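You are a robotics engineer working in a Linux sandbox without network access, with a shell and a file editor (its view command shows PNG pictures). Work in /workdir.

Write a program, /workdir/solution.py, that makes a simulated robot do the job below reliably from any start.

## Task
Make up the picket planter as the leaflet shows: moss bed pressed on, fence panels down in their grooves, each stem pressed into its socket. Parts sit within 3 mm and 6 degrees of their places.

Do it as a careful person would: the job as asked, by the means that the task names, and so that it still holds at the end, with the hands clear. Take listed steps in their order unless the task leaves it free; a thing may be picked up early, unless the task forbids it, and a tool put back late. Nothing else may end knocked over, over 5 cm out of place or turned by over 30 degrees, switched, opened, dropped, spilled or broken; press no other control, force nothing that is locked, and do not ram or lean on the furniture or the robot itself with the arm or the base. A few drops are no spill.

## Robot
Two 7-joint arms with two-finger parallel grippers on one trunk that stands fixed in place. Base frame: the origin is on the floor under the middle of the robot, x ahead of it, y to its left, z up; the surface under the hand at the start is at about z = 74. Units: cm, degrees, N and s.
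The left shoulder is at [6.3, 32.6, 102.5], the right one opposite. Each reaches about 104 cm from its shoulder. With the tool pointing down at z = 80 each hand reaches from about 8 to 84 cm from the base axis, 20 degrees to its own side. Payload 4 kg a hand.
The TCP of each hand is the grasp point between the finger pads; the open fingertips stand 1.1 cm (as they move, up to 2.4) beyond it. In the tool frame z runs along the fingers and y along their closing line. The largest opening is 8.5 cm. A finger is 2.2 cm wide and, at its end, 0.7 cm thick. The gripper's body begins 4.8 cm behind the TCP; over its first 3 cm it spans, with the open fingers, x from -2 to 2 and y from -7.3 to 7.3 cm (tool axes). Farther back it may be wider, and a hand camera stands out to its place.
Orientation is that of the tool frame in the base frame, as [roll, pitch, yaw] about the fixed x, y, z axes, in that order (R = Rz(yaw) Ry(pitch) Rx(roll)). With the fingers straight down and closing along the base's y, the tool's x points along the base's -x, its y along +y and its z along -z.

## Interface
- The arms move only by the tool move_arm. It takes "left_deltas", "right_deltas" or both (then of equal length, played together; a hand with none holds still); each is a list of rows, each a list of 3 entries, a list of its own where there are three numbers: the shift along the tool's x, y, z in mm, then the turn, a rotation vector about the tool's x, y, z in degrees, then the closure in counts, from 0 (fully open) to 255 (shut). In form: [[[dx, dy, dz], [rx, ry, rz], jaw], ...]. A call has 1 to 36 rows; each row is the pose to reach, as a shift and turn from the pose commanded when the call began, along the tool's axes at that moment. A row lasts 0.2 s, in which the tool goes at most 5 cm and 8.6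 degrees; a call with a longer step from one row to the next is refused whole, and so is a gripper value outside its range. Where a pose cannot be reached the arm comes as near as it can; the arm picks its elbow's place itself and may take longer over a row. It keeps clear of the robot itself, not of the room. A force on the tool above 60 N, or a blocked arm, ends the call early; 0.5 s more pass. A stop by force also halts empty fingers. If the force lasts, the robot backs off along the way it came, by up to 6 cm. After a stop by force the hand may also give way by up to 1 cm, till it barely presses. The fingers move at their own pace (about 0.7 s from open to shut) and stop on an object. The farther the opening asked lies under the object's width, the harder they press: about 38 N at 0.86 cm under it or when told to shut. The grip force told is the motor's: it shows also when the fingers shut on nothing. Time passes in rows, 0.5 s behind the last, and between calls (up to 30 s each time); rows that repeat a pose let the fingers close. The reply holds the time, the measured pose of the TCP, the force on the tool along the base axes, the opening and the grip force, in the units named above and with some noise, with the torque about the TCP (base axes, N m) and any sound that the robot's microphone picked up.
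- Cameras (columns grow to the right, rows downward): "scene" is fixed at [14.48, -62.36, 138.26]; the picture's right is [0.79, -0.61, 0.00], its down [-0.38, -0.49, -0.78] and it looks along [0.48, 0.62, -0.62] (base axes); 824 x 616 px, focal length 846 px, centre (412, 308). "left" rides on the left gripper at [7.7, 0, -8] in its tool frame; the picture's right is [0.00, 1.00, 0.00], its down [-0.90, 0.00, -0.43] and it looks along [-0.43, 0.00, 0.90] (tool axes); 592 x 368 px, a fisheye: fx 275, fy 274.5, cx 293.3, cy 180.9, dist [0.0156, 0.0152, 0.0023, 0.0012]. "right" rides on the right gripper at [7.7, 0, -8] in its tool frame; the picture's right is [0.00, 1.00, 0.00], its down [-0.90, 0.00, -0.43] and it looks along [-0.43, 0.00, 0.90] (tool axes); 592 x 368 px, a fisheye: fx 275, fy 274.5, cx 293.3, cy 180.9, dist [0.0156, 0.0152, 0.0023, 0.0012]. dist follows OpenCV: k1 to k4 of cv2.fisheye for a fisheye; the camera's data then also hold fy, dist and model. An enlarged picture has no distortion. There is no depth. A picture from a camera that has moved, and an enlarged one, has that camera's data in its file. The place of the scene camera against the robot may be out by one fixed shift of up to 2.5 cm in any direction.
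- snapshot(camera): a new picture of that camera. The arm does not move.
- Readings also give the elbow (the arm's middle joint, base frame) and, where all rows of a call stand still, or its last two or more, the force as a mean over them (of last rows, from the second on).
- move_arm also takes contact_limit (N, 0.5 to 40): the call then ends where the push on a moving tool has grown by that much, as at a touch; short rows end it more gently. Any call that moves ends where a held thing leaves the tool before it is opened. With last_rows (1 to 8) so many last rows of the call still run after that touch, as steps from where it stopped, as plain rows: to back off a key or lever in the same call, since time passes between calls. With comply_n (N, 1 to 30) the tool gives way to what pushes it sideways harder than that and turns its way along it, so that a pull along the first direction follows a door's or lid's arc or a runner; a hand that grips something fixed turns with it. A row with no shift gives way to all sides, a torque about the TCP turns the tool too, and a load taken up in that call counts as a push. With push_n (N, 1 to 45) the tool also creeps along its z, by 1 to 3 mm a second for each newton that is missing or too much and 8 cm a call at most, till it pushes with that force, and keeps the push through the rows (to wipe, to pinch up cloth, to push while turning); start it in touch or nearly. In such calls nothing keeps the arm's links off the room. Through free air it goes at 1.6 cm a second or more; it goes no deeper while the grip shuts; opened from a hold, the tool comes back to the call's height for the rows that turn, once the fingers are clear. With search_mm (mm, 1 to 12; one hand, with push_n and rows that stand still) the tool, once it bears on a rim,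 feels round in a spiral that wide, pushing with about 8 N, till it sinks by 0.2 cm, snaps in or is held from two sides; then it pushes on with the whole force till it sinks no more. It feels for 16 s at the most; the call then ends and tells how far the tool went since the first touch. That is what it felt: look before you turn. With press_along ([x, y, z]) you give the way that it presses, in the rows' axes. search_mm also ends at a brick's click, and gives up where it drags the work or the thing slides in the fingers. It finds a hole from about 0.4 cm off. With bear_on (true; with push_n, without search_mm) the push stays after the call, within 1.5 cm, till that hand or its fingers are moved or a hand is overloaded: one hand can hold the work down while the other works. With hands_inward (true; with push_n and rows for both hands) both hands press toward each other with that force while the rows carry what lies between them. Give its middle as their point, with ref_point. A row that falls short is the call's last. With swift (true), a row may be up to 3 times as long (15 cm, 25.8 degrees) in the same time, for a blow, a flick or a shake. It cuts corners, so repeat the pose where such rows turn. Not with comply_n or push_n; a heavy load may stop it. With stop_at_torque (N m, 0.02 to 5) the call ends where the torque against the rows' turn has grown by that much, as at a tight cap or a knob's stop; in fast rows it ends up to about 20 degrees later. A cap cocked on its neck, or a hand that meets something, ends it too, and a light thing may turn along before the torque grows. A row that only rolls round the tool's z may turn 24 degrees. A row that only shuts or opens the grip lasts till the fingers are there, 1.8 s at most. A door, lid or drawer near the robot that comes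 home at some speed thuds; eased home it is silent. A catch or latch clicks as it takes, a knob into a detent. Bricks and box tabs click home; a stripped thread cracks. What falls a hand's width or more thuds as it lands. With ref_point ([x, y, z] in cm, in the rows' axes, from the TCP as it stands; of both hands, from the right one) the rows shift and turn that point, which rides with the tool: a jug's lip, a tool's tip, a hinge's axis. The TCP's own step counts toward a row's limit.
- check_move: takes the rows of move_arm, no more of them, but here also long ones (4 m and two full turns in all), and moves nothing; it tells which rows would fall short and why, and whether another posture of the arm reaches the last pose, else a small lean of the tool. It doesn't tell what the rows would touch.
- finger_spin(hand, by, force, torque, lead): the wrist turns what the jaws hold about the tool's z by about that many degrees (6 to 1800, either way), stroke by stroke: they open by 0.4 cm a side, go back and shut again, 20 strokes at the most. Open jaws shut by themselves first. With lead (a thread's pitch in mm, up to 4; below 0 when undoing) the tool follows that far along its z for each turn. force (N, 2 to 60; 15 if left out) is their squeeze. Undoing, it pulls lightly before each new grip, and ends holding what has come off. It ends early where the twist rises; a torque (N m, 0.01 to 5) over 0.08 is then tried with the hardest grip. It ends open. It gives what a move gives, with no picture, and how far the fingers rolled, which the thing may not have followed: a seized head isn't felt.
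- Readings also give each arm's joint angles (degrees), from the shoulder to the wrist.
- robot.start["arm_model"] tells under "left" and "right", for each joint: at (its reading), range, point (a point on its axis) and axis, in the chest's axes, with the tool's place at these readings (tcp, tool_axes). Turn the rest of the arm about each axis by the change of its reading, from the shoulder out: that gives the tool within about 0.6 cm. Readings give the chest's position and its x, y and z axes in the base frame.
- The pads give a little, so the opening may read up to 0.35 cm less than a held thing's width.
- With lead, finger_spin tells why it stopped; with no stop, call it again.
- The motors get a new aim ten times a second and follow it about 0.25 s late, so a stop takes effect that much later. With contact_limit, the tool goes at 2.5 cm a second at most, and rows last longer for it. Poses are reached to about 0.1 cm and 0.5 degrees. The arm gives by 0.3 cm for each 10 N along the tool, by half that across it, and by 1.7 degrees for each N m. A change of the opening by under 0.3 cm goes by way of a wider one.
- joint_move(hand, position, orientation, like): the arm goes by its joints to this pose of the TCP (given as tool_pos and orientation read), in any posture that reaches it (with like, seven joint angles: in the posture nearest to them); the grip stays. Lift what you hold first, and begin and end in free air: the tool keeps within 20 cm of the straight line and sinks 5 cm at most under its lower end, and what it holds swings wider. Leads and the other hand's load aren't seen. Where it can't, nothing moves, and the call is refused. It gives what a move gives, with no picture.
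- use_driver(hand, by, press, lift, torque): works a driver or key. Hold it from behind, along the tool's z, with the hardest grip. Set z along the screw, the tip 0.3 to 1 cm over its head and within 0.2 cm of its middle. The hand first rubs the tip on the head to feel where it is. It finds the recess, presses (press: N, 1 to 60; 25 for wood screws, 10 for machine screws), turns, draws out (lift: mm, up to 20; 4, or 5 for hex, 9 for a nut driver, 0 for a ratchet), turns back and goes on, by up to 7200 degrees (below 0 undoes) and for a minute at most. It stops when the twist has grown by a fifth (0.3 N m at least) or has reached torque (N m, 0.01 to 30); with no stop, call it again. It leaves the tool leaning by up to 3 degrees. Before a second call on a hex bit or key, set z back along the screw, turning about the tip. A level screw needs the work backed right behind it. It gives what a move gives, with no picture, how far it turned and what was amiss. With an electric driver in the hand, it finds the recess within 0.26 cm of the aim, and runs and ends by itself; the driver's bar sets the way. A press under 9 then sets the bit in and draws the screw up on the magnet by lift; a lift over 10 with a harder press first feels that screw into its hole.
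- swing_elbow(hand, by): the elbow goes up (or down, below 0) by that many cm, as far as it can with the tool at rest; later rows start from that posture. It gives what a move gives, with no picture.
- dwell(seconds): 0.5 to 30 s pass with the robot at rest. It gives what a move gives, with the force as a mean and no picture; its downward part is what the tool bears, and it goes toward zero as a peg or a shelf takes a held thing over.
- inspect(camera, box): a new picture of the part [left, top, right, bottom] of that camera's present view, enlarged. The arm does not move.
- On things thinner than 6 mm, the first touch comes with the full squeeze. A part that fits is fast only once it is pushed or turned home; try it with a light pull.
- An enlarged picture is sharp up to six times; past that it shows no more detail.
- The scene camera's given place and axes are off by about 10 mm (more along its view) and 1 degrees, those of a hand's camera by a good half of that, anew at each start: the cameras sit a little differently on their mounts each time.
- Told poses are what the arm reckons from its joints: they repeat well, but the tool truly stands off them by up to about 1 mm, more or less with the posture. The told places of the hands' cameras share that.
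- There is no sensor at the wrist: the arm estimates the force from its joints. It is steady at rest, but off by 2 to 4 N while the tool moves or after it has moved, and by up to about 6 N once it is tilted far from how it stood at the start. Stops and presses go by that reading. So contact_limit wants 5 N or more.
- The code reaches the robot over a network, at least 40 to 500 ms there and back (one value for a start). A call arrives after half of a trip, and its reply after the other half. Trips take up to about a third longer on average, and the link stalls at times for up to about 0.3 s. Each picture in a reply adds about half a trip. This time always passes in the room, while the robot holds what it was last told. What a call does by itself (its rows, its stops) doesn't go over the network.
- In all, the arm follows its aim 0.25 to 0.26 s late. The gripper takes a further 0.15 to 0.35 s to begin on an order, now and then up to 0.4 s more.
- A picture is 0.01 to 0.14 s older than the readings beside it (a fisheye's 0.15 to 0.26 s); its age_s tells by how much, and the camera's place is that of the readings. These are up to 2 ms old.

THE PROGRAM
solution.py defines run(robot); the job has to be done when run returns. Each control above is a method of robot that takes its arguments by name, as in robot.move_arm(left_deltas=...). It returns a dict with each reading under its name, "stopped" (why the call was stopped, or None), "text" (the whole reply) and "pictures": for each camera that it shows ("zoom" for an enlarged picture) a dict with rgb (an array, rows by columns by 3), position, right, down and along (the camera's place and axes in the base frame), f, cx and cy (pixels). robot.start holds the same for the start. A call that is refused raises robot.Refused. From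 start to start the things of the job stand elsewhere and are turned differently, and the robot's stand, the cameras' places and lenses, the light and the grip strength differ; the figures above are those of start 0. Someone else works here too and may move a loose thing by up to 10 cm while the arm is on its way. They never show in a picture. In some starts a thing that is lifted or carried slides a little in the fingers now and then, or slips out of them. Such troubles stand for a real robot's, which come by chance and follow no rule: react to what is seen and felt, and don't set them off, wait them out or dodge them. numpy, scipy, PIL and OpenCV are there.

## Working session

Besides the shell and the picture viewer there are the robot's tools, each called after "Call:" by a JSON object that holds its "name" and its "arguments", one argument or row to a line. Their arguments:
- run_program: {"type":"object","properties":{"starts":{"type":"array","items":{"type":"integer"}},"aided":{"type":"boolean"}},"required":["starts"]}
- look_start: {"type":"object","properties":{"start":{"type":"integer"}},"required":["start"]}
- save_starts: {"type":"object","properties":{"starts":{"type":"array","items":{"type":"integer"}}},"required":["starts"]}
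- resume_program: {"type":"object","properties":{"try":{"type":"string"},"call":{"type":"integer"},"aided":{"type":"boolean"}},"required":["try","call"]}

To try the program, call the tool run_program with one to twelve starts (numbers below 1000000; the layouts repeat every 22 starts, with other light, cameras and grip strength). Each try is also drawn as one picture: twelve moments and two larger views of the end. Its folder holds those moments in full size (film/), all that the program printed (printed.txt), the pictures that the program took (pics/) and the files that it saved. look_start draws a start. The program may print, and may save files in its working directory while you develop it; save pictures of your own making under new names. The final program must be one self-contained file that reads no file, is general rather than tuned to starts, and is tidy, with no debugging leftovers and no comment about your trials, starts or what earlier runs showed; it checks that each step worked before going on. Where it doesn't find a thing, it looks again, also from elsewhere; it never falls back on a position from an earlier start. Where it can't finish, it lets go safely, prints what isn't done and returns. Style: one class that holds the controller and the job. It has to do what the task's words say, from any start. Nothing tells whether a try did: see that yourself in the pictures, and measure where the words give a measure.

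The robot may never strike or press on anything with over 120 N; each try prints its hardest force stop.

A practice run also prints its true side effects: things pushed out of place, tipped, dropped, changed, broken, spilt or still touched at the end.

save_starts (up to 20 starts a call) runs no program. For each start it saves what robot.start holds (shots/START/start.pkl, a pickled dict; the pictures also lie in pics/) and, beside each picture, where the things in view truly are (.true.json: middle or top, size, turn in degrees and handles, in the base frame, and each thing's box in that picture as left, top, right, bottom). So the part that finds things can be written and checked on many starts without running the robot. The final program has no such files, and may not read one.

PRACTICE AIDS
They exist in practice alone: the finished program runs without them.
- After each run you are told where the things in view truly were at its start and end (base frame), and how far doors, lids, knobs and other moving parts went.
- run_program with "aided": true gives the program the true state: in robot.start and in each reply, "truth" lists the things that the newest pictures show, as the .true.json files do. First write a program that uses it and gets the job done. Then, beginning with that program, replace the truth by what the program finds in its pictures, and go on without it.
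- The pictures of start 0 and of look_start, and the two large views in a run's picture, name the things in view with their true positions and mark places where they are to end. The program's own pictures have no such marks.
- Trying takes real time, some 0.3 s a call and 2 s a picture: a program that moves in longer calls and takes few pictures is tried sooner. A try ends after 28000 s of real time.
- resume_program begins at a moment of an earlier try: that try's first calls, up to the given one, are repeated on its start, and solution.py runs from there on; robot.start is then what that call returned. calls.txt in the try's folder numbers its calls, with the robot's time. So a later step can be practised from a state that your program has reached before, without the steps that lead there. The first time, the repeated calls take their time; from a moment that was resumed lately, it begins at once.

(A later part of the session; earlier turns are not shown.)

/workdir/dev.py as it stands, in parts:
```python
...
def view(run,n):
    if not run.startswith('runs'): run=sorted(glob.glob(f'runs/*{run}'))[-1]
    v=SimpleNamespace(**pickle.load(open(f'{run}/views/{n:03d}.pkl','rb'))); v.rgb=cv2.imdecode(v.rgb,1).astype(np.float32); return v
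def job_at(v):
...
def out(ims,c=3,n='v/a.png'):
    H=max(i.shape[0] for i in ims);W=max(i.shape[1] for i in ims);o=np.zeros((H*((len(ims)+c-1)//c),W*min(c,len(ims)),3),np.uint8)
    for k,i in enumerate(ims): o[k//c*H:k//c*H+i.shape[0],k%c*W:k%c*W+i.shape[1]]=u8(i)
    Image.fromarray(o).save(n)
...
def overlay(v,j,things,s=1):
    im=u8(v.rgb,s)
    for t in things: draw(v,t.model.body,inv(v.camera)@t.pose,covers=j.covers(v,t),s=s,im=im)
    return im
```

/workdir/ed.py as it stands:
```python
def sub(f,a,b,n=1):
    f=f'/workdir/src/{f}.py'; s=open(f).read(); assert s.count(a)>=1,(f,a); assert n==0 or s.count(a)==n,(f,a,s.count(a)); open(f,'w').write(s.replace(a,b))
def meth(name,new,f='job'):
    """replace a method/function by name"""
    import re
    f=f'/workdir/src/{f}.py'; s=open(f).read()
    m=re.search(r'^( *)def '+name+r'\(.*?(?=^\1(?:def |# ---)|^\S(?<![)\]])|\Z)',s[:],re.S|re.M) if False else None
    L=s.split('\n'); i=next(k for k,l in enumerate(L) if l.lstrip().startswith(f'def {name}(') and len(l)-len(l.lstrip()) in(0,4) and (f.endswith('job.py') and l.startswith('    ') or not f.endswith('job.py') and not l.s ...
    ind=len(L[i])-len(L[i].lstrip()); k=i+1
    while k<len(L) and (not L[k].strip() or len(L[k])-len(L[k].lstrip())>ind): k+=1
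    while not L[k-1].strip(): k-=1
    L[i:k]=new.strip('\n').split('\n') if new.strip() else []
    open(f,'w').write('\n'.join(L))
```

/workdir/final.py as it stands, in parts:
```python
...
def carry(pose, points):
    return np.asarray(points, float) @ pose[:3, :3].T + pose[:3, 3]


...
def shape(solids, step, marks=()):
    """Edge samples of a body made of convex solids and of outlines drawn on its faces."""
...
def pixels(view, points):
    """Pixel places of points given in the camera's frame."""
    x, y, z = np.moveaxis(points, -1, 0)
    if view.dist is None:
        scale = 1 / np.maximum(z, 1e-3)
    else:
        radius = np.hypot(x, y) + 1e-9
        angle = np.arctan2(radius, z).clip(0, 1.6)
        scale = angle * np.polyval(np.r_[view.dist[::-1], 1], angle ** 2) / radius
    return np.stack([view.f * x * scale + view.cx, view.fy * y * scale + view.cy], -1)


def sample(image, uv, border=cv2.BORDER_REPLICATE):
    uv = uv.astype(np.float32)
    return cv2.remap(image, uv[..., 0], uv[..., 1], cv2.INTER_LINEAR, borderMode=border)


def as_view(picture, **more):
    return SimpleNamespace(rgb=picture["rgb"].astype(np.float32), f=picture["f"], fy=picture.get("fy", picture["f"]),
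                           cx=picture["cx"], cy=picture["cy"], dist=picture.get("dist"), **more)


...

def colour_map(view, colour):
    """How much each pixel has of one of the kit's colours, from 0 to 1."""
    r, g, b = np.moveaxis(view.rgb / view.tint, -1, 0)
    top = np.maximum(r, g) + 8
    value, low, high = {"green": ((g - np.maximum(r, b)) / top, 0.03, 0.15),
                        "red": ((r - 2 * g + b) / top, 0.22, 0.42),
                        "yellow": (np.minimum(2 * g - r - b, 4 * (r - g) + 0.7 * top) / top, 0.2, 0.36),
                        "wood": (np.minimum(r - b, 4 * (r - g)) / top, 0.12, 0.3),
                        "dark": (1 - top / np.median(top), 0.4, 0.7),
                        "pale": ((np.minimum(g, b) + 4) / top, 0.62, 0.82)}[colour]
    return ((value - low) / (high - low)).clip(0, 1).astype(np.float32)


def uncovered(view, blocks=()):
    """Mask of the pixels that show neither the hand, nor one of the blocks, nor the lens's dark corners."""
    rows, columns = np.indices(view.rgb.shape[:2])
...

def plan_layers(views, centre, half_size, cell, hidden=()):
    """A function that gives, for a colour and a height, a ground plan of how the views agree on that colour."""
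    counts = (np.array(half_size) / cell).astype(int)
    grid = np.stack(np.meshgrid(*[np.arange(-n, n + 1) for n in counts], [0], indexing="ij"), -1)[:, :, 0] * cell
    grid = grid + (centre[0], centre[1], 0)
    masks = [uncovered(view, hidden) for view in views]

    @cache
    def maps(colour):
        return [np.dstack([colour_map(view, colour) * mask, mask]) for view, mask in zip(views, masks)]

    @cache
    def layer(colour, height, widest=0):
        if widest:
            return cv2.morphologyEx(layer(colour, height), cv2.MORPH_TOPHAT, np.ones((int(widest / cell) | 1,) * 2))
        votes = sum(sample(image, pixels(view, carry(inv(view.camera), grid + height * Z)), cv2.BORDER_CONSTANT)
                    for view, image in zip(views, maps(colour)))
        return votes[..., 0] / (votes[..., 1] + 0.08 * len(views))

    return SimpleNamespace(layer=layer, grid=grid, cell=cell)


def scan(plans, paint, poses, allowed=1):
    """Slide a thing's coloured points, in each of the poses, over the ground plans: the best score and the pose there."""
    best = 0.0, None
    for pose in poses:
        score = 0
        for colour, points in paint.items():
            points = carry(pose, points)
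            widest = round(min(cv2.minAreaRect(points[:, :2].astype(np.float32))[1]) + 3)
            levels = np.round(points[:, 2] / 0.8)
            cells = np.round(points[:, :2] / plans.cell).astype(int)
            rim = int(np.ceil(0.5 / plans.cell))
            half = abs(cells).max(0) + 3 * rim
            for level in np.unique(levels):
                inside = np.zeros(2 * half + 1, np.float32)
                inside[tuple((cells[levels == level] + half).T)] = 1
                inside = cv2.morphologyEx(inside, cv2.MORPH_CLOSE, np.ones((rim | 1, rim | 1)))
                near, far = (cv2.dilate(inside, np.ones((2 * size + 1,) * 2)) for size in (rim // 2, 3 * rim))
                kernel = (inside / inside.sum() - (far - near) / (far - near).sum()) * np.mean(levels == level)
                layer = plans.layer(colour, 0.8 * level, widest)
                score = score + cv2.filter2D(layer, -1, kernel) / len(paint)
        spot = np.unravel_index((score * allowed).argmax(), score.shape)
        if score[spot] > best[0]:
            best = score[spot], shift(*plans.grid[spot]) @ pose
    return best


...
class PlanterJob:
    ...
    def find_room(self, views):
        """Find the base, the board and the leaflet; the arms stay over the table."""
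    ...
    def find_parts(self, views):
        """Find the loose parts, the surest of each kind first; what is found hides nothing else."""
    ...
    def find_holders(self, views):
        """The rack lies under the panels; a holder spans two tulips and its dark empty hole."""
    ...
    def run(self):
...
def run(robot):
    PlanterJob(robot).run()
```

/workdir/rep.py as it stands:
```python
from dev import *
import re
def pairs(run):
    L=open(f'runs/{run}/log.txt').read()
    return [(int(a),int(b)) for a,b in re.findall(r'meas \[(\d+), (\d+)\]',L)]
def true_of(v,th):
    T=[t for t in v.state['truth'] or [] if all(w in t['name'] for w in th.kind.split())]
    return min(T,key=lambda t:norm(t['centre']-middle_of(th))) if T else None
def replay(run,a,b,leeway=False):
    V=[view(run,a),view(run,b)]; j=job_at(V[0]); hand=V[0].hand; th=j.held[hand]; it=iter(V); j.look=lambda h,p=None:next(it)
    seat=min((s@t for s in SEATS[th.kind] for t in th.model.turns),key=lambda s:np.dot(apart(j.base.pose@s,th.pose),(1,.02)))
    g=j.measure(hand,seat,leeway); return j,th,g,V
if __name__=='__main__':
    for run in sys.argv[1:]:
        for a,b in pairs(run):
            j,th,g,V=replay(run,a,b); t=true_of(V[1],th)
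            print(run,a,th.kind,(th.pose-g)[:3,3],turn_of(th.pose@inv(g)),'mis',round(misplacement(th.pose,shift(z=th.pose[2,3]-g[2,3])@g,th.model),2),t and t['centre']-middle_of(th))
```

```bash
cd /workdir && grep -h "pressed" runs/01[345]*/log.txt | awk '{$1="";print}' | grep -v "1.6\] z.*\] $" | cut -c1-110 | head -50; echo; grep -n -A22 "== grass tuft" runs/015_start56/log.txt | cut -c1-250 | head -70
```

```text
 right [0. 0. 1.6] z [-0. -0. -1.] heard: snap
 left [-0. 0. 1.6] z [-0.01 0. -1. ] heard: snap
 right [-0. 0. 1.6] z [-0.02 0.01 -1. ] heard: snap
 right [0. 0. 1.6] z [-0.02 0.02 -1. ] heard: snap
 left [-0. 0. 1.6] z [ 0. -0.01 -1. ] heard: snap
 left [ 3.6 -7.6 1.6] z [-0.01 0. -1. ]
 left [3.6 7.6 1.6] z [-0.01 0.01 -1. ]
 left [-3.6 -7.6 1.6] z [-0.01 -0. -1. ]
 left [-3.6 7.6 1.6] z [-0.02 0. -1. ]
 left [ 0. -15.2 1.6] z [-0.01 0. -1. ]
 left [ 0. 15.2 1.6] z [ 0.01 0.01 -1. ]
 right [-0. -2.35 3.6 ] z [ 0.01 0.01 -1. ] heard: snap
 right [-0. 2.35 3.6 ] z [ 0.02 -0.01 -1. ] heard: snap
 right [ 0. -7.05 3.6 ] z [ 0.01 0.54 -0.84] heard: snap
 right [ 0. -0. 1.6] z [ 0. 0.01 -1. ] heard: snap
 right [-0. 0. 1.6] z [-0. 0.04 -1. ] heard: snap
 right [0. 0. 1.6] z [-0. 0.05 -1. ] heard: snap
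 left [ 3.6 -7.6 1.6] z [-0. 0. -1.]
 left [3.6 7.6 1.6] z [-0. -0. -1.]
 left [3.6 7.6 1.6] z [-0.01 -0. -1. ]
 left [3.6 7.6 1.6] z [ 0. 0. -1.]
 left [0. 0. 1.6] z [ 0. -0.01 -1. ] heard: snap
 left [ 3.6 -7.6 1.6] z [-0. 0.01 -1. ]
 left [3.6 7.6 1.6] z [ 0. 0. -1.]
 left [0. 0. 1.6] z [ 0.01 -0. -1. ] heard: snap
 left [ 3.6 -7.6 1.6] z [-0. 0. -1.]
 left [3.6 7.6 1.6] z [ 0. 0. -1.]
 left [-3.6 -7.6 1.6] z [ 0.01 0. -1. ]
 left [-3.6 7.6 1.6] z [ 0. 0. -1.]
 left [ 0. -15.2 1.6] z [-0. -0. -1.]
 left [-0. 15.2 1.6] z [-0. 0. -1.]
 left [ 0. 15.2 1.6] z [-0. -0.01 -1. ]
 right [ 0. -2.35 3.6 ] z [ 0.01 0. -1. ] heard: snap
 right [0. 2.35 3.6 ] z [ 0.01 -0. -1. ] heard: snap
 right [ 0. -7.05 3.6 ] z [ 0. 0.56 -0.83] heard: snap
 left [0. 7.05 3.6 ] z [-0. -0.56 -0.83] heard: snap
 right [ -0. -11.75 3.6 ] z [-0. -0.01 -1. ] heard: snap
 right [-0. 0. 1.6] z [ 0. 0. -1.] heard: snap
 left [3.6 7.6 1.6] z [-0. 0. -1.]
 left [3.6 7.6 1.6] z [ 0.01 -0. -1. ]
 left [3.6 7.6 1.6] z [-0. -0. -1.]
 left [ 3.6 -7.6 1.6] z [ 0. -0.26 -0.96]
 left [ 3.6 -7.6 1.6] z [-0. -0.25 -0.97]
 left [-3.6 7.6 1.6] z [ 0. -0. -1.]
 left [-3.6 -7.6 1.6] z [ 0. 0. -1.]
 left [ 0. 15.2 1.6] z [ 0. -0.01 -1. ]
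 right [ 0. -15.2 1.6] z [-0.01 0. -1. ]
 right [-0. -2.35 3.6 ] z [-0. 0. -1.] heard: snap
 right [0. 2.35 3.6 ] z [-0. 0.01 -1. ] heard: snap
 left [0. 7.05 3.6 ] z [ 0.44 -0. -0.9 ]

259:== grass tuft call 373 t=958.4 cpu 146
260-  fit [96, 97] r [0.78 0.83] moved [0.38 1.76] grass tuft [ 50.22 -30.61  76.19] yaw -149.2 tilt 83.3 true d=[-0.12 -0.19  0.11] yaw -59.0 tilt 83 1.3s
261-  pick right merit 108.5 w 1.27 cost 21.5 z [ 0.19  0.13 -0.97] x [0.84 0.49 0.23] call 380
262-  fit [98] r [0.81] moved [0.07 0.06] grass tuft [ 50.19 -30.68  76.19] yaw -149.2 tilt 83.3 true d=[-0.09 -0.12  0.11] yaw -59.0 tilt 83 0.0s
263-   #382 move r True {'step': 0.5, 'contact_limit': 10} left [-0.02 -0.04 -0.01] 0.2 F [-0.2, 0.1, -0.7] w 2.52 
264-   #383 move r True {'step': 0.2, 'contact_limit': 8} left [0.03 0.02 0.02] 0.2 F [-0.4, 0.3, -0.2] w 2.52 
265-   shut 1.27 [-0.4, 0.2, -0.7]
266-  got 1.27
267-   #389 move r True {'step': 0.2, 'contact_limit': 6} left [-0.04  0.02  0.02] 0.2 F [-0.5, 0.8, 0.9] w 1.27 
268-  laid grass tuft [ 69.34 -14.22  76.41] yaw 89.8 tilt 81.9 true d=[-0.04  0.02 -0.11] yaw -179.0 tilt 83 call 391
269:== grass tuft call 391 t=1011.3 cpu 152
270-  fit [99, 100] r [0.63 0.86] moved [0.11 2.04] grass tuft [ 69.27 -14.17  76.21] yaw 91.0 tilt 83.2 true d=[ 0.03 -0.03  0.09] yaw -179.0 tilt 83 0.9s
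271-  pick left merit 48.8 w 1.27 cost 12.5 z [ 0.   -0.75 -0.67] x [ 0.03 -0.67  0.74] call 398
272-  fit [101] l [0.75] moved [0.05 0.49] grass tuft [ 69.28 -14.2   76.21] yaw 90.5 tilt 83.2 true d=[0.02 0.   0.09] yaw -179.0 tilt 83 0.0s
273-   #400 move l True {'step': 0.5, 'contact_limit': 10} left [ 0.03  0.03 -0.04] 0.1 F [1.4, 1.3, -1.2] w 3.04 
274-   #401 move l True {'step': 0.2, 'contact_limit': 8} left [-0.06 -0.02 -0.02] 0.1 F [-0.2, -0.5, -1.6] w 3.04 
275-   shut 1.27 [0.2, -0.1, -0.8]
276-  got 1.27
277-  meas [102, 103] [0.7  0.52 0.85 0.98 0.64 1.  ] grip [ 0.73  0.05 -0.07 -0.56 -9.05 -0.43] base [-0.04 -0.07 -0.02] w [-0.15  0.   -0.02] 0.9s
278-       off [0.08 0.23 2.99] [ 0.34 -9.01  0.91] true d=[ 0.63 -0.02  0.13] yaw 89.0 tilt 0
279-   #410 move l True {'step': 0.5, 'contact_limit': 8} left [ 0.04 -0.   -0.02] 0.3 F [0.4, -1.4, -0.3] w 1.27 
280-   #411 move l True {'step': 0.25, 'contact_limit': 13} left [-0.07 -0.05 -0.18] 0.5 F [1.9, -0.2, 3.5] w 1.27 
281-   #412 move_arm stopped in row 20 (left hand): the force on the tool changed by as much as was asked; the commanded pose now lies on the row's line, as far along as the tool got ["stopped in row 20 (left hand): the force on the tool changed by a
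282-   #412 move l False {'step': 0.07, 'contact_limit': 13} left [-0.02 -0.02 -0.96] 0.3 F [3.6, -2.5, 1.0] w 1.27 
283-  pressed left [0.   7.05 3.6 ] z [ 0.44 -0.   -0.9 ] 
284-  meas [104, 105] [0.94 0.6  0.84 0.83 0.67 1.  ] grip [-0.55 -0.    0.32 -0.63  0.19  0.29] base [ 0.02 -0.02  0.  ] w [-0.12  0.   -0.03] 0.3s
285-       off [0.62 0.09 0.27] [0.65 0.08 0.29] true d=[-0.11 -0.05  0.09] yaw 88.0 tilt 6
286-   #415 move l True {'step': 0.25, 'contact_limit': 20} left [-0.26 -0.13 -0.06] 0.2 F [8.0, -3.4, -0.6] w 1.27 
287-   #416 move_arm None ['heard: snap']
288-   #416 move l True {'step': 0.07, 'contact_limit': 20} left [-0.21 -0.09 -0.86] 0.7 F [8.3, 0.4, 10.3] w 1.27 
289-  pressed left [0.   7.05 3.6 ] z [ 0.45 -0.02 -0.89] heard: snap
290-  meas [106, 107] [0.9   nan 0.77  nan 0.66 1.  ] grip [ 0.01  0.    0.03 -0.27  0.31  0.06] base [-0.14  0.01 -0.06] w [-0.09 -0.02 -0.06] 0.3s
291-!!  RuntimeError('the grass tuft could not be made out in the hand') call 419 view 107
--
293:== grass tuft call 426 t=1099.6 cpu 157
294-   #427 move l False {} left [-0.23  0.3  -2.3 ] 1.6 F [-3.7, 6.4, 30.1] w 1.27 ([7.8, 46.1, -24.6, 79.0, -10.8, 47.1, -106.3], (array([[  -1.78,   52.3 ,  -45.19,   80.4 ,   14.44,   46.16, -124.73]]), array([40.])))
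295-!!  RuntimeError('the left hand did not get through') call 427 view 107
296:== grass tuft call 432 t=1113.2 cpu 157
297-   #433 move l False {} left [-0.28  0.39 -2.29] 1.8 F [-2.4, 4.4, 27.7] w 1.27 ([8.0, 46.0, -24.2, 79.1, -11.1, 46.8, -106.0], (array([[  -1.78,   52.3 ,  -45.19,   80.4 ,   14.44,   46.16, -124.73]]), array([40.])))
298-!!  RuntimeError('the left hand did not get through') call 433 view 107
299-end calls 438 views 107 t 1126.9 cpu 157.547396379
```

```bash
cd /workdir && grep -n -B3 -A1 "did not go home" runs/01[345]*/log.txt | cut -c1-220; grep -n "^!!" runs/01[45]*/log.txt | cut -c1-160
```

```text
runs/013_start0/log.txt-61-  meas [33, 34] [0.77 0.68 0.76 0.9  0.84 0.95] grip [-0.04  0.02  0.18  0.2   0.81 -0.23] base [ 0.01  0.01 -0.  ] w [0.01 0.02 0.02] 0.3s
runs/013_start0/log.txt-62-       off [ 0.02  0.02 -0.23] [ 0.61 -0.08  0.27] true d=[ 0.05 -0.1   0.12] yaw 90.0 tilt 0
runs/013_start0/log.txt-63-   #121 move l True {'step': 0.5} left [-0.03  0.06  0.05] 0.3 F [2.4, -0.1, 0.5] w 0.32 
runs/013_start0/log.txt:64:!!  RuntimeError('the long panel did not go home') call 121 view 34
runs/013_start0/log.txt-65-== long panel call 123 t=272.1 cpu 24
--
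runs/013_start0/log.txt-72-  meas [37, 38] [0.79 0.7  0.74 0.89 0.87 0.95] grip [-0.02  0.02  0.11 -0.13  0.72 -0.3 ] base [0.03 0.   0.01] w [ 0.03 -0.    0.02] 0.3s
runs/013_start0/log.txt-73-       off [-0.01  0.09 -0.16] [0.84 0.2  0.26] true d=[ 0.03 -0.04  0.14] yaw 90.0 tilt 1
runs/013_start0/log.txt-74-   #136 move l True {'step': 0.5} left [0.11 0.01 0.09] 0.7 F [2.0, -0.1, 1.1] w 0.32 
runs/013_start0/log.txt:75:!!  RuntimeError('the long panel did not go home') call 136 view 38
runs/013_start0/log.txt-76-== long panel call 138 t=317.1 cpu 28
--
runs/014_start2/log.txt-52-       off [ 0.25 -0.01  0.22] [ 0.13 -3.2   0.26] true d=[-0.1   0.1  -0.17] yaw 90.0 tilt 0
runs/014_start2/log.txt-53-   #89 move_arm None ['heard: pop']
runs/014_start2/log.txt-54-   #89 move r True {'step': 0.5} left [0.03 0.21 0.61] 1.9 F [0.9, 1.3, -2.1] w 5.01 
runs/014_start2/log.txt:55:!!  RuntimeError('the moss bed did not go home') call 89 view 23
runs/014_start2/log.txt-56-== moss bed call 95 t=198.1 cpu 16
--
runs/015_start48/log.txt-62-       off [0.03 0.05 0.21] [-1.13  0.05  0.31] true d=[ 0.08 -0.02 -0.34] yaw 90.0 tilt 0
runs/015_start48/log.txt-63-   #96 move_arm None ['heard: pop']
runs/015_start48/log.txt-64-   #96 move r True {'step': 0.5} left [0.11 0.16 0.02] 0.6 F [0.2, -0.9, -1.2] w 4.99 
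runs/015_start48/log.txt:65:!!  RuntimeError('the moss bed did not go home') call 96 view 27
runs/015_start48/log.txt-66-== moss bed call 102 t=267.9 cpu 106
--
runs/015_start48/log.txt-152-  meas [55, 56] [0.85 0.74 0.81 0.81 0.56 0.49] grip [-0.04  0.01  0.64  0.02  1.    0.18] base [ 0.01 -0.02  0.02] w [-0.03 -0.01  0.02] 0.3s
runs/015_start48/log.txt-153-       off [-0.04  0.06 -0.88] [-0.83  0.45 -0.21] true d=[-0.08  0.05  0.83] yaw -90.0 tilt 1
runs/015_start48/log.txt-154-   #216 move l True {'step': 0.5} left [-0.05 -0.02 -0.07] 0.2 F [-2.2, -1.5, -0.7] w 0.33 
runs/015_start48/log.txt:155:!!  RuntimeError('the long panel did not go home') call 216 view 56
runs/015_start48/log.txt-156-== long panel call 222 t=547.4 cpu 127
--
runs/015_start56/log.txt-72-  meas [29, 30] [0.9  0.76 0.76 0.7  0.79 0.74] grip [ 0.01 -0.01  0.14  0.01 -0.27  0.26] base [0. 0. 0.] w [-0.06 -0.17 -0.01] 0.3s
runs/015_start56/log.txt-73-       off [ 0.02  0.02 -0.28] [ 0.14 -0.29 -0.42] true d=[ 0.01 -0.03  0.22] yaw -90.0 tilt 0
runs/015_start56/log.txt-74-   #111 move l True {'step': 0.5} left [-0.09  0.02  0.03] 0.4 F [-0.9, 0.3, -2.6] w 0.32 
runs/015_start56/log.txt:75:!!  RuntimeError('the long panel did not go home') call 111 view 30
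runs/015_start56/log.txt-76-== long panel call 117 t=341.5 cpu 103
runs/014_start1/log.txt:58:!!  RuntimeError('the fingers did not get the long panel') call 100 view 24
runs/014_start1/log.txt:91:!!  RuntimeError('the fingers did not get the long panel') call 149 view 35
runs/014_start1/log.txt:122:!!  RuntimeError('the long panel is not where it was seen') call 193 view 46
runs/014_start13/log.txt:54:!!  RuntimeError('the fingers did not get the long panel') call 96 view 24
runs/014_start13/log.txt:87:!!  RuntimeError('the fingers did not get the long panel') call 145 view 35
runs/014_start13/log.txt:120:!!  RuntimeError('the fingers did not get the long panel') call 194 view 46
runs/014_start2/log.txt:55:!!  RuntimeError('the moss bed did not go home') call 89 view 23
runs/014_start2/log.txt:73:!!  RuntimeError('no long panel can be taken') call 115 view 29
runs/014_start2/log.txt:102:!!  RuntimeError('no long panel can be taken') call 157 view 39
runs/014_start2/log.txt:131:!!  RuntimeError('no long panel can be taken') call 197 view 49
runs/014_start8/log.txt:111:!!  RuntimeError('the short panel is not where it was seen') call 180 view 44
runs/014_start8/log.txt:224:!!  RuntimeError('the fingers did not get the grass tuft') call 364 view 87
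runs/014_start8/log.txt:249:!!  RuntimeError('the fingers did not get the grass tuft') call 418 view 100
runs/014_start8/log.txt:274:!!  RuntimeError('the fingers did not get the grass tuft') call 472 view 113
runs/015_start48/log.txt:65:!!  RuntimeError('the moss bed did not go home') call 96 view 27
runs/015_start48/log.txt:90:!!  RuntimeError('the long panel slipped out of the fingers') call 130 view 34
runs/015_start48/log.txt:155:!!  RuntimeError('the long panel did not go home') call 216 view 56
runs/015_start48/log.txt:168:!!  RuntimeError('no long panel can be taken') call 238 view 62
runs/015_start48/log.txt:193:!!  RuntimeError('no long panel can be taken') call 280 view 72
runs/015_start48/log.txt:218:!!  RuntimeError('no long panel can be taken') call 320 view 82
runs/015_start51/log.txt:63:!!  RuntimeError('the long panel slipped out of the fingers') call 99 view 24
runs/015_start51/log.txt:120:!!  RuntimeError('no long panel can be taken') call 179 view 44
runs/015_start51/log.txt:145:!!  RuntimeError('no long panel can be taken') call 221 view 54
runs/015_start51/log.txt:170:!!  RuntimeError('no long panel can be taken') call 261 view 64
runs/015_start54/log.txt:116:!!  RuntimeError('the short panel is not where it was seen') call 174 view 44
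runs/015_start54/log.txt:279:!!  RuntimeError('the red tulip could not be made out in the hand') call 411 view 103
runs/015_start54/log.txt:285:!!  RuntimeError('the red tulip could not be made out in the hand') call 424 view 107
runs/015_start54/log.txt:288:!!  RuntimeError('the red tulip could not be made out in the hand') call 434 view 109
runs/015_start56/log.txt:75:!!  RuntimeError('the long panel did not go home') call 111 view 30
runs/015_start56/log.txt:90:!!  RuntimeError('the long panel is not where it was seen') call 136 view 37
runs/015_start56/log.txt:187:!!  RuntimeError('the short panel is not where it was seen') call 268 view 70
runs/015_start56/log.txt:291:!!  RuntimeError('the grass tuft could not be made out in the hand') call 419 view 107
runs/015_start56/log.txt:295:!!  RuntimeError('the left hand did not get through') call 427 view 107
runs/015_start56/log.txt:298:!!  RuntimeError('the left hand did not get through') call 433 view 107
runs/015_start62/log.txt:260:!!  RuntimeError('the red tulip could not be made out in the hand') call 372 view 90
runs/015_start62/log.txt:270:!!  RuntimeError('the red tulip could not be made out in the hand') call 389 view 94
runs/015_start62/log.txt:282:!!  RuntimeError('the red tulip could not be made out in the hand') call 408 view 100
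```

```bash
cd /workdir && cat > t.py <<'E'
from dev import *
from rep import replay
ims=[]
for r,a,b in (('015_start48',53,54),('015_start56',102,103)):
    V=[view(r,a),view(r,b)]; j=job_at(V[0])
    for v in V:
        s=700/max(v.rgb.shape[:2])
        ims.append(overlay(v,j,[t for t in j.things if t.in_hand is not None],s))
out(ims,2)
E
python t.py; sed -n 138,155p runs/015_start48/log.txt | cut -c1-200
```

```text
   shut 0.33 [-1.1, 0.2, 0.9]
  got 0.33
  meas [51, 52] [0.81 0.89 0.87 0.75 0.75 0.86] grip [ 0.01 -0.09 -0.06  0.01  0.22  0.2 ] base [ 0.05  0.01 -0.01] w [ 0.2  -0.03  0.03] 1.6s
       off [ 0.06 -0.03  6.87] [-0.02  0.29  0.17] true d=[-0.06  0.09 -0.14] yaw -90.0 tilt 1
   #206 move l True {'step': 0.5, 'contact_limit': 8} left [ 0.05 -0.05  0.03] 0.3 F [-1.1, 0.1, 0.0] w 0.33 
   #207 move l True {'step': 0.5, 'contact_limit': 8} left [ 0.03 -0.01 -0.02] 0.2 F [-0.4, 0.3, 0.6] w 0.33 
   #208 move l True {'step': 0.25, 'contact_limit': 6} left [0.03 0.04 0.05] 0.2 F [-0.8, -0.2, 0.9] w 0.33 
   #209 move l True {'step': 0.07, 'contact_limit': 6} left [ 0.    0.02 -0.08] 0.2 F [0.2, 0.8, 2.0] w 0.33 
  pressed left [3.6 7.6 1.6] z [-0. -0. -1.] 
  meas [53, 54] [0.92 0.87 0.83 0.74 0.61 0.55] grip [-0.03  0.02  0.29  0.02 -0.39  0.08] base [0.01 0.02 0.07] w [-0.03 -0.02  0.05] 0.3s
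       off [-0.01  0.   -0.38] [ 0.17 -0.13  0.04] true d=[-0.07  0.04  0.14] yaw -90.0 tilt 0
   #212 move l True {'step': 0.25, 'contact_limit': 9} left [0.04 0.03 0.  ] 0.2 F [-0.3, 0.6, 2.2] w 0.33 
   #213 move l True {'step': 0.07, 'contact_limit': 9} left [-0.03 -0.09  0.13] 0.5 F [-4.0, -0.5, -0.7] w 0.33 
  pressed left [3.6 7.6 1.6] z [-0.01 -0.   -1.  ] 
  meas [55, 56] [0.85 0.74 0.81 0.81 0.56 0.49] grip [-0.04  0.01  0.64  0.02  1.    0.18] base [ 0.01 -0.02  0.02] w [-0.03 -0.01  0.02] 0.3s
       off [-0.04  0.06 -0.88] [-0.83  0.45 -0.21] true d=[-0.08  0.05  0.83] yaw -90.0 tilt 1
   #216 move l True {'step': 0.5} left [-0.05 -0.02 -0.07] 0.2 F [-2.2, -1.5, -0.7] w 0.33 
!!  RuntimeError('the long panel did not go home') call 216 view 56
```

View /workdir/v/a.png

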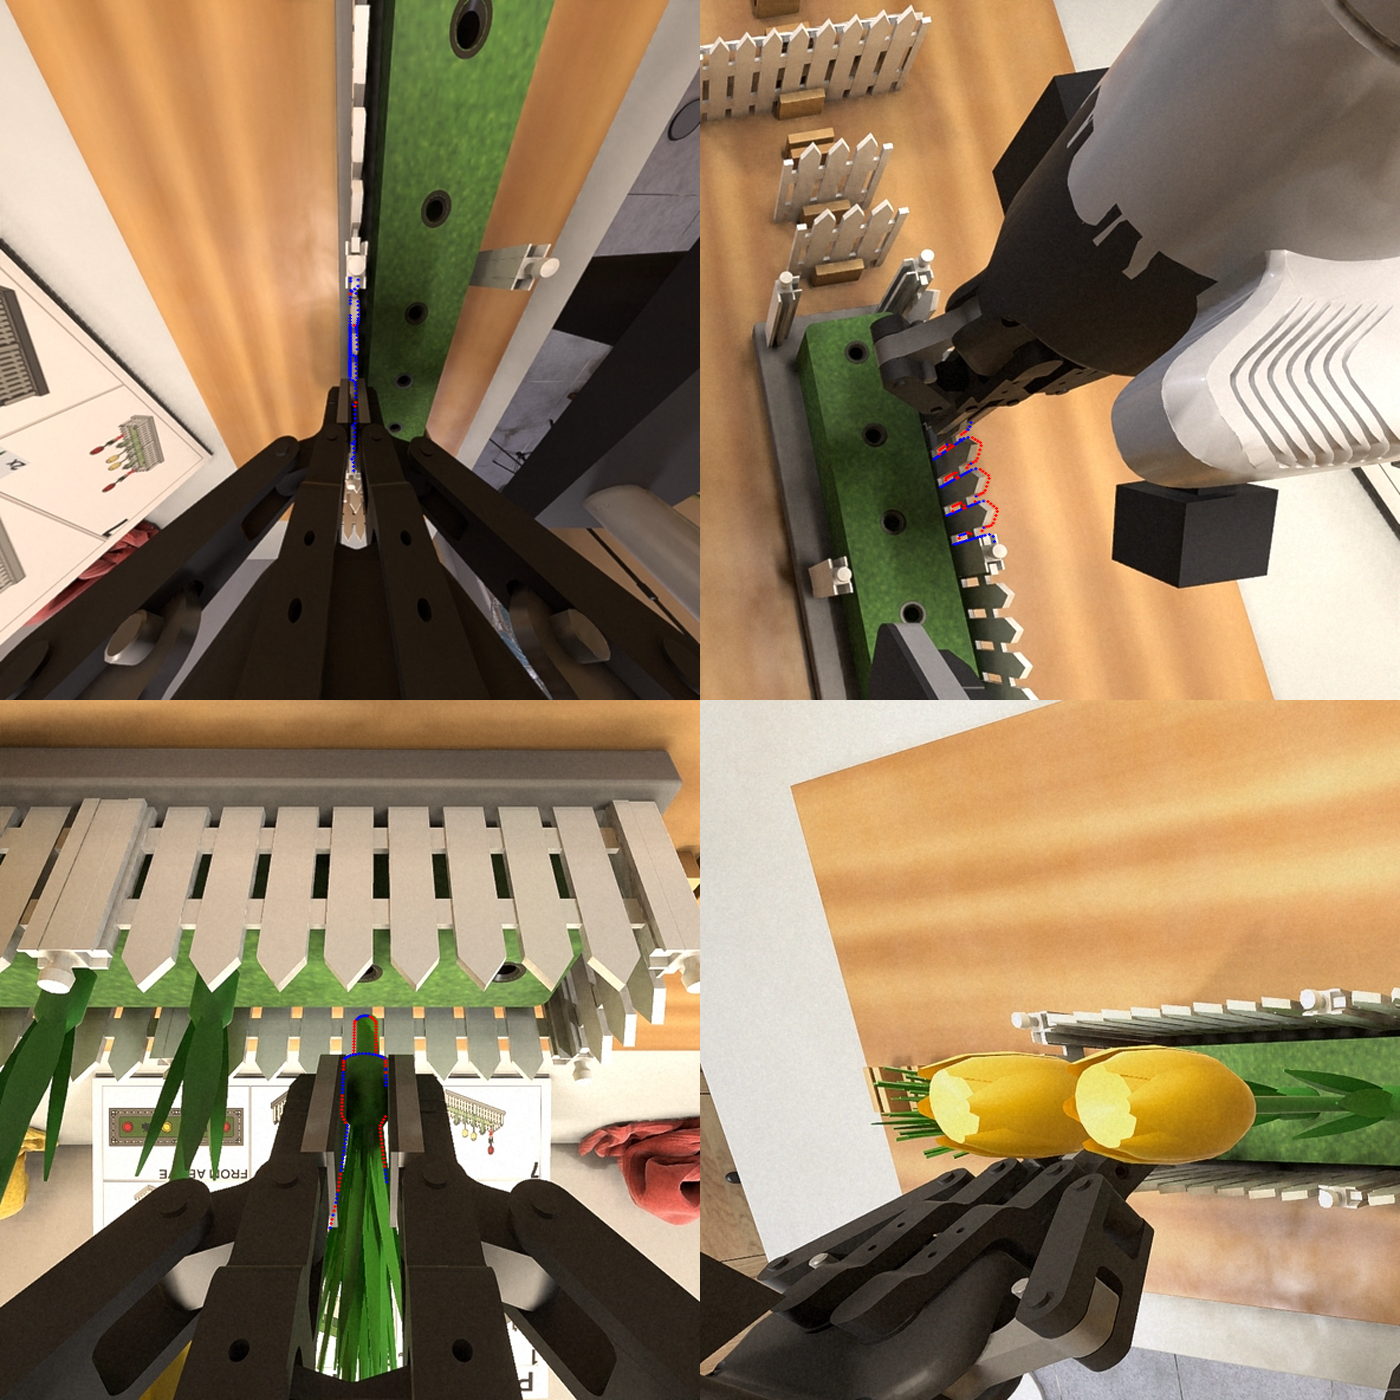

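```bash
cd /workdir && cp -r src old/src_015 && cat > e2.py <<'E'
from ed import *
# ---- memory
sub('pic','dist=picture.get("dist"), **more)','dist=picture.get("dist"), colours={}, **more)')
meth('colour_map','''
def colour_map(view, colour):
    """How much each pixel has of one of the kit's colours, from 0 to 1."""
    if colour not in view.colours:
        r, g, b = np.moveaxis(view.rgb / view.tint, -1, 0)
        top = np.maximum(r, g) + 8
        value, low, high = {"green": ((g - np.maximum(r, b)) / top, 0.03, 0.15),
                            "red": ((r - 2 * g + b) / top, 0.22, 0.42),
                            "yellow": (np.minimum(2 * g - r - b, 4 * (r - g) + 0.7 * top) / top, 0.2, 0.36),
                            "wood": (np.minimum(r - b, 4 * (r - g)) / top, 0.12, 0.3),
                            "dark": (1 - top / np.median(top), 0.4, 0.7),
                            "pale": ((np.minimum(g, b) + 4) / top, 0.62, 0.82)}[colour]
        view.colours[colour] = ((value - low) / (high - low)).clip(0, 1).astype(np.float32)
    return view.colours[colour]
''','find')
meth('plan_layers','''
def plan_layers(views, centre, half_size, cell, hidden=()):
    """Ground plans: layer(colour, height) tells how the views agree on that colour at that height."""
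    counts = (np.array(half_size) / cell).astype(int)
    grid = np.stack(np.meshgrid(*[np.arange(-n, n + 1) for n in counts], [0], indexing="ij"), -1)[:, :, 0] * cell
    grid = grid + (centre[0], centre[1], 0)
    masks = [uncovered(view, hidden) for view in views]
    floors = [carry(inv(view.camera), grid).astype(np.float32) for view in views]

    @cache
    def layer(colour, height):
        votes = voters = 0
        for view, mask, floor in zip(views, masks, floors):
            uv = pixels(view, floor + np.float32(height * view.camera[2, :3]))
            seen = sample(mask, uv, cv2.BORDER_CONSTANT)
            votes, voters = votes + seen * sample(colour_map(view, colour), uv), voters + seen
        return votes / (voters + 0.08 * len(views))

    return SimpleNamespace(layer=layer, grid=grid, cell=cell)
''','find')
sub('find','''    best = 0.0, None
    for pose in poses:''','''    @cache
    def narrow(colour, level, widest):
        window = np.ones((int(widest / plans.cell) | 1,) * 2)
        return cv2.morphologyEx(plans.layer(colour, 0.8 * level), cv2.MORPH_TOPHAT, window)

    best = 0.0, None
    for pose in poses:''')
sub('find','''                layer = plans.layer(colour, 0.8 * level, widest)
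                score = score + cv2.filter2D(layer, -1, kernel) / len(paint)''','''                score = score + cv2.filter2D(narrow(colour, level, widest), -1, kernel) / len(paint)''')
sub('pic','''angle * np.polyval(np.r_[view.dist[::-1], 1], angle ** 2) / radius''','''angle * np.polyval(np.r_[view.dist[::-1], 1].astype(angle.dtype), angle ** 2) / radius''')
E
python e2.py
sed -i "s/v.rgb=cv2.imdecode(v.rgb,1).astype(np.float32); return v/v.rgb=cv2.imdecode(v.rgb,1).astype(np.float32); v.colours={}; return v/" dev.py
cat > t.py <<'E'
from dev import *
import cProfile,resource,pstats
V=[view('015_start54',n) for n in range(7,17)]
j=job_at(V[-1]); print(type(V[0].f),type(V[0].dist))
def go():
    j.find_room(V); j.find_parts(V); j.find_holders(V)
cProfile.run('go()','/tmp/p'); pstats.Stats('/tmp/p').sort_stats('cumtime').print_stats(22)
for t in j.things: print(t.kind,t.pose[:3,3])
print(resource.getrusage(0).ru_maxrss/1e3)
E
OMP_NUM_THREADS=1 python t.py | cut -c1-150
```

```text
<class 'float'> <class 'numpy.ndarray'>
Wed Dec 23 17:24:43 2026    /tmp/p

         1024649 function calls in 15.337 seconds

   Ordered by: cumulative time
   List reduced from 211 to 22 due to restriction <22>

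   ncalls  tottime  percall  cumtime  percall filename:lineno(function)
        1    0.000    0.000   15.337   15.337 {built-in method builtins.exec}
        1    0.000    0.000   15.337   15.337 <string>:1(<module>)
        1    0.000    0.000   15.337   15.337 /workdir/t.py:5(go)
        1    0.010    0.010   12.758   12.758 /workdir/src/job.py:296(find_parts)
       15    0.494    0.033   12.315    0.821 /workdir/src/find.py:59(scan)
     2639    8.187    0.003    8.187    0.003 {filter2D}
      130    0.422    0.003    3.209    0.025 /workdir/src/find.py:47(layer)
      129    0.002    0.000    3.053    0.024 /workdir/src/find.py:61(narrow)
        1    0.001    0.001    2.231    2.231 /workdir/src/job.py:284(find_room)
     9910    0.984    0.000    1.829    0.000 /workdir/src/pic.py:3(pixels)
        1    0.000    0.000    1.529    1.529 /workdir/src/find.py:89(find_leaflet)
     6670    0.012    0.000    1.515    0.000 /workdir/src/pic.py:15(sample)
     6670    1.453    0.000    1.453    0.000 {remap}
        2    0.001    0.000    1.182    0.591 {built-in method builtins.max}
      407    0.026    0.000    1.166    0.003 /workdir/src/find.py:97(votes)
      406    0.001    0.000    1.165    0.003 /workdir/src/find.py:108(<lambda>)
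      170    0.541    0.003    1.159    0.007 /workdir/src/find.py:25(uncovered)
       15    0.009    0.001    1.158    0.077 /workdir/src/find.py:39(plan_layers)
     1320    0.467    0.000    0.583    0.000 /workdir/src/find.py:10(colour_map)
        1    0.035    0.035    0.347    0.347 /workdir/src/job.py:315(find_holders)
       20    0.021    0.001    0.342    0.017 /workdir/src/find.py:91(ink)
     5135    0.336    0.000    0.338    0.000 /workdir/src/geo.py:52(carry)


planter base [47.2  4.9 75.2]
moss bed [60.2 31.7 75.2]
red tulip [ 42.6 -25.9  75.4]
red tulip [ 53.  -19.5  75.4]
yellow tulip [ 42.6 -32.7  75.4]
yellow tulip [ 53.  -25.9  75.4]
grass tuft [34.9   0.17 75.68]
grass tuft [ 60.5  -35.83  75.68]
long panel [48.2 41.3 75.2]
long panel [48.2 37.3 75.2]
long panel [48.2 32.9 75.2]
long panel [48.2 45.7 75.2]
short panel [48.2 28.9 75.2]
short panel [48.2 24.5 75.2]
228.232
```

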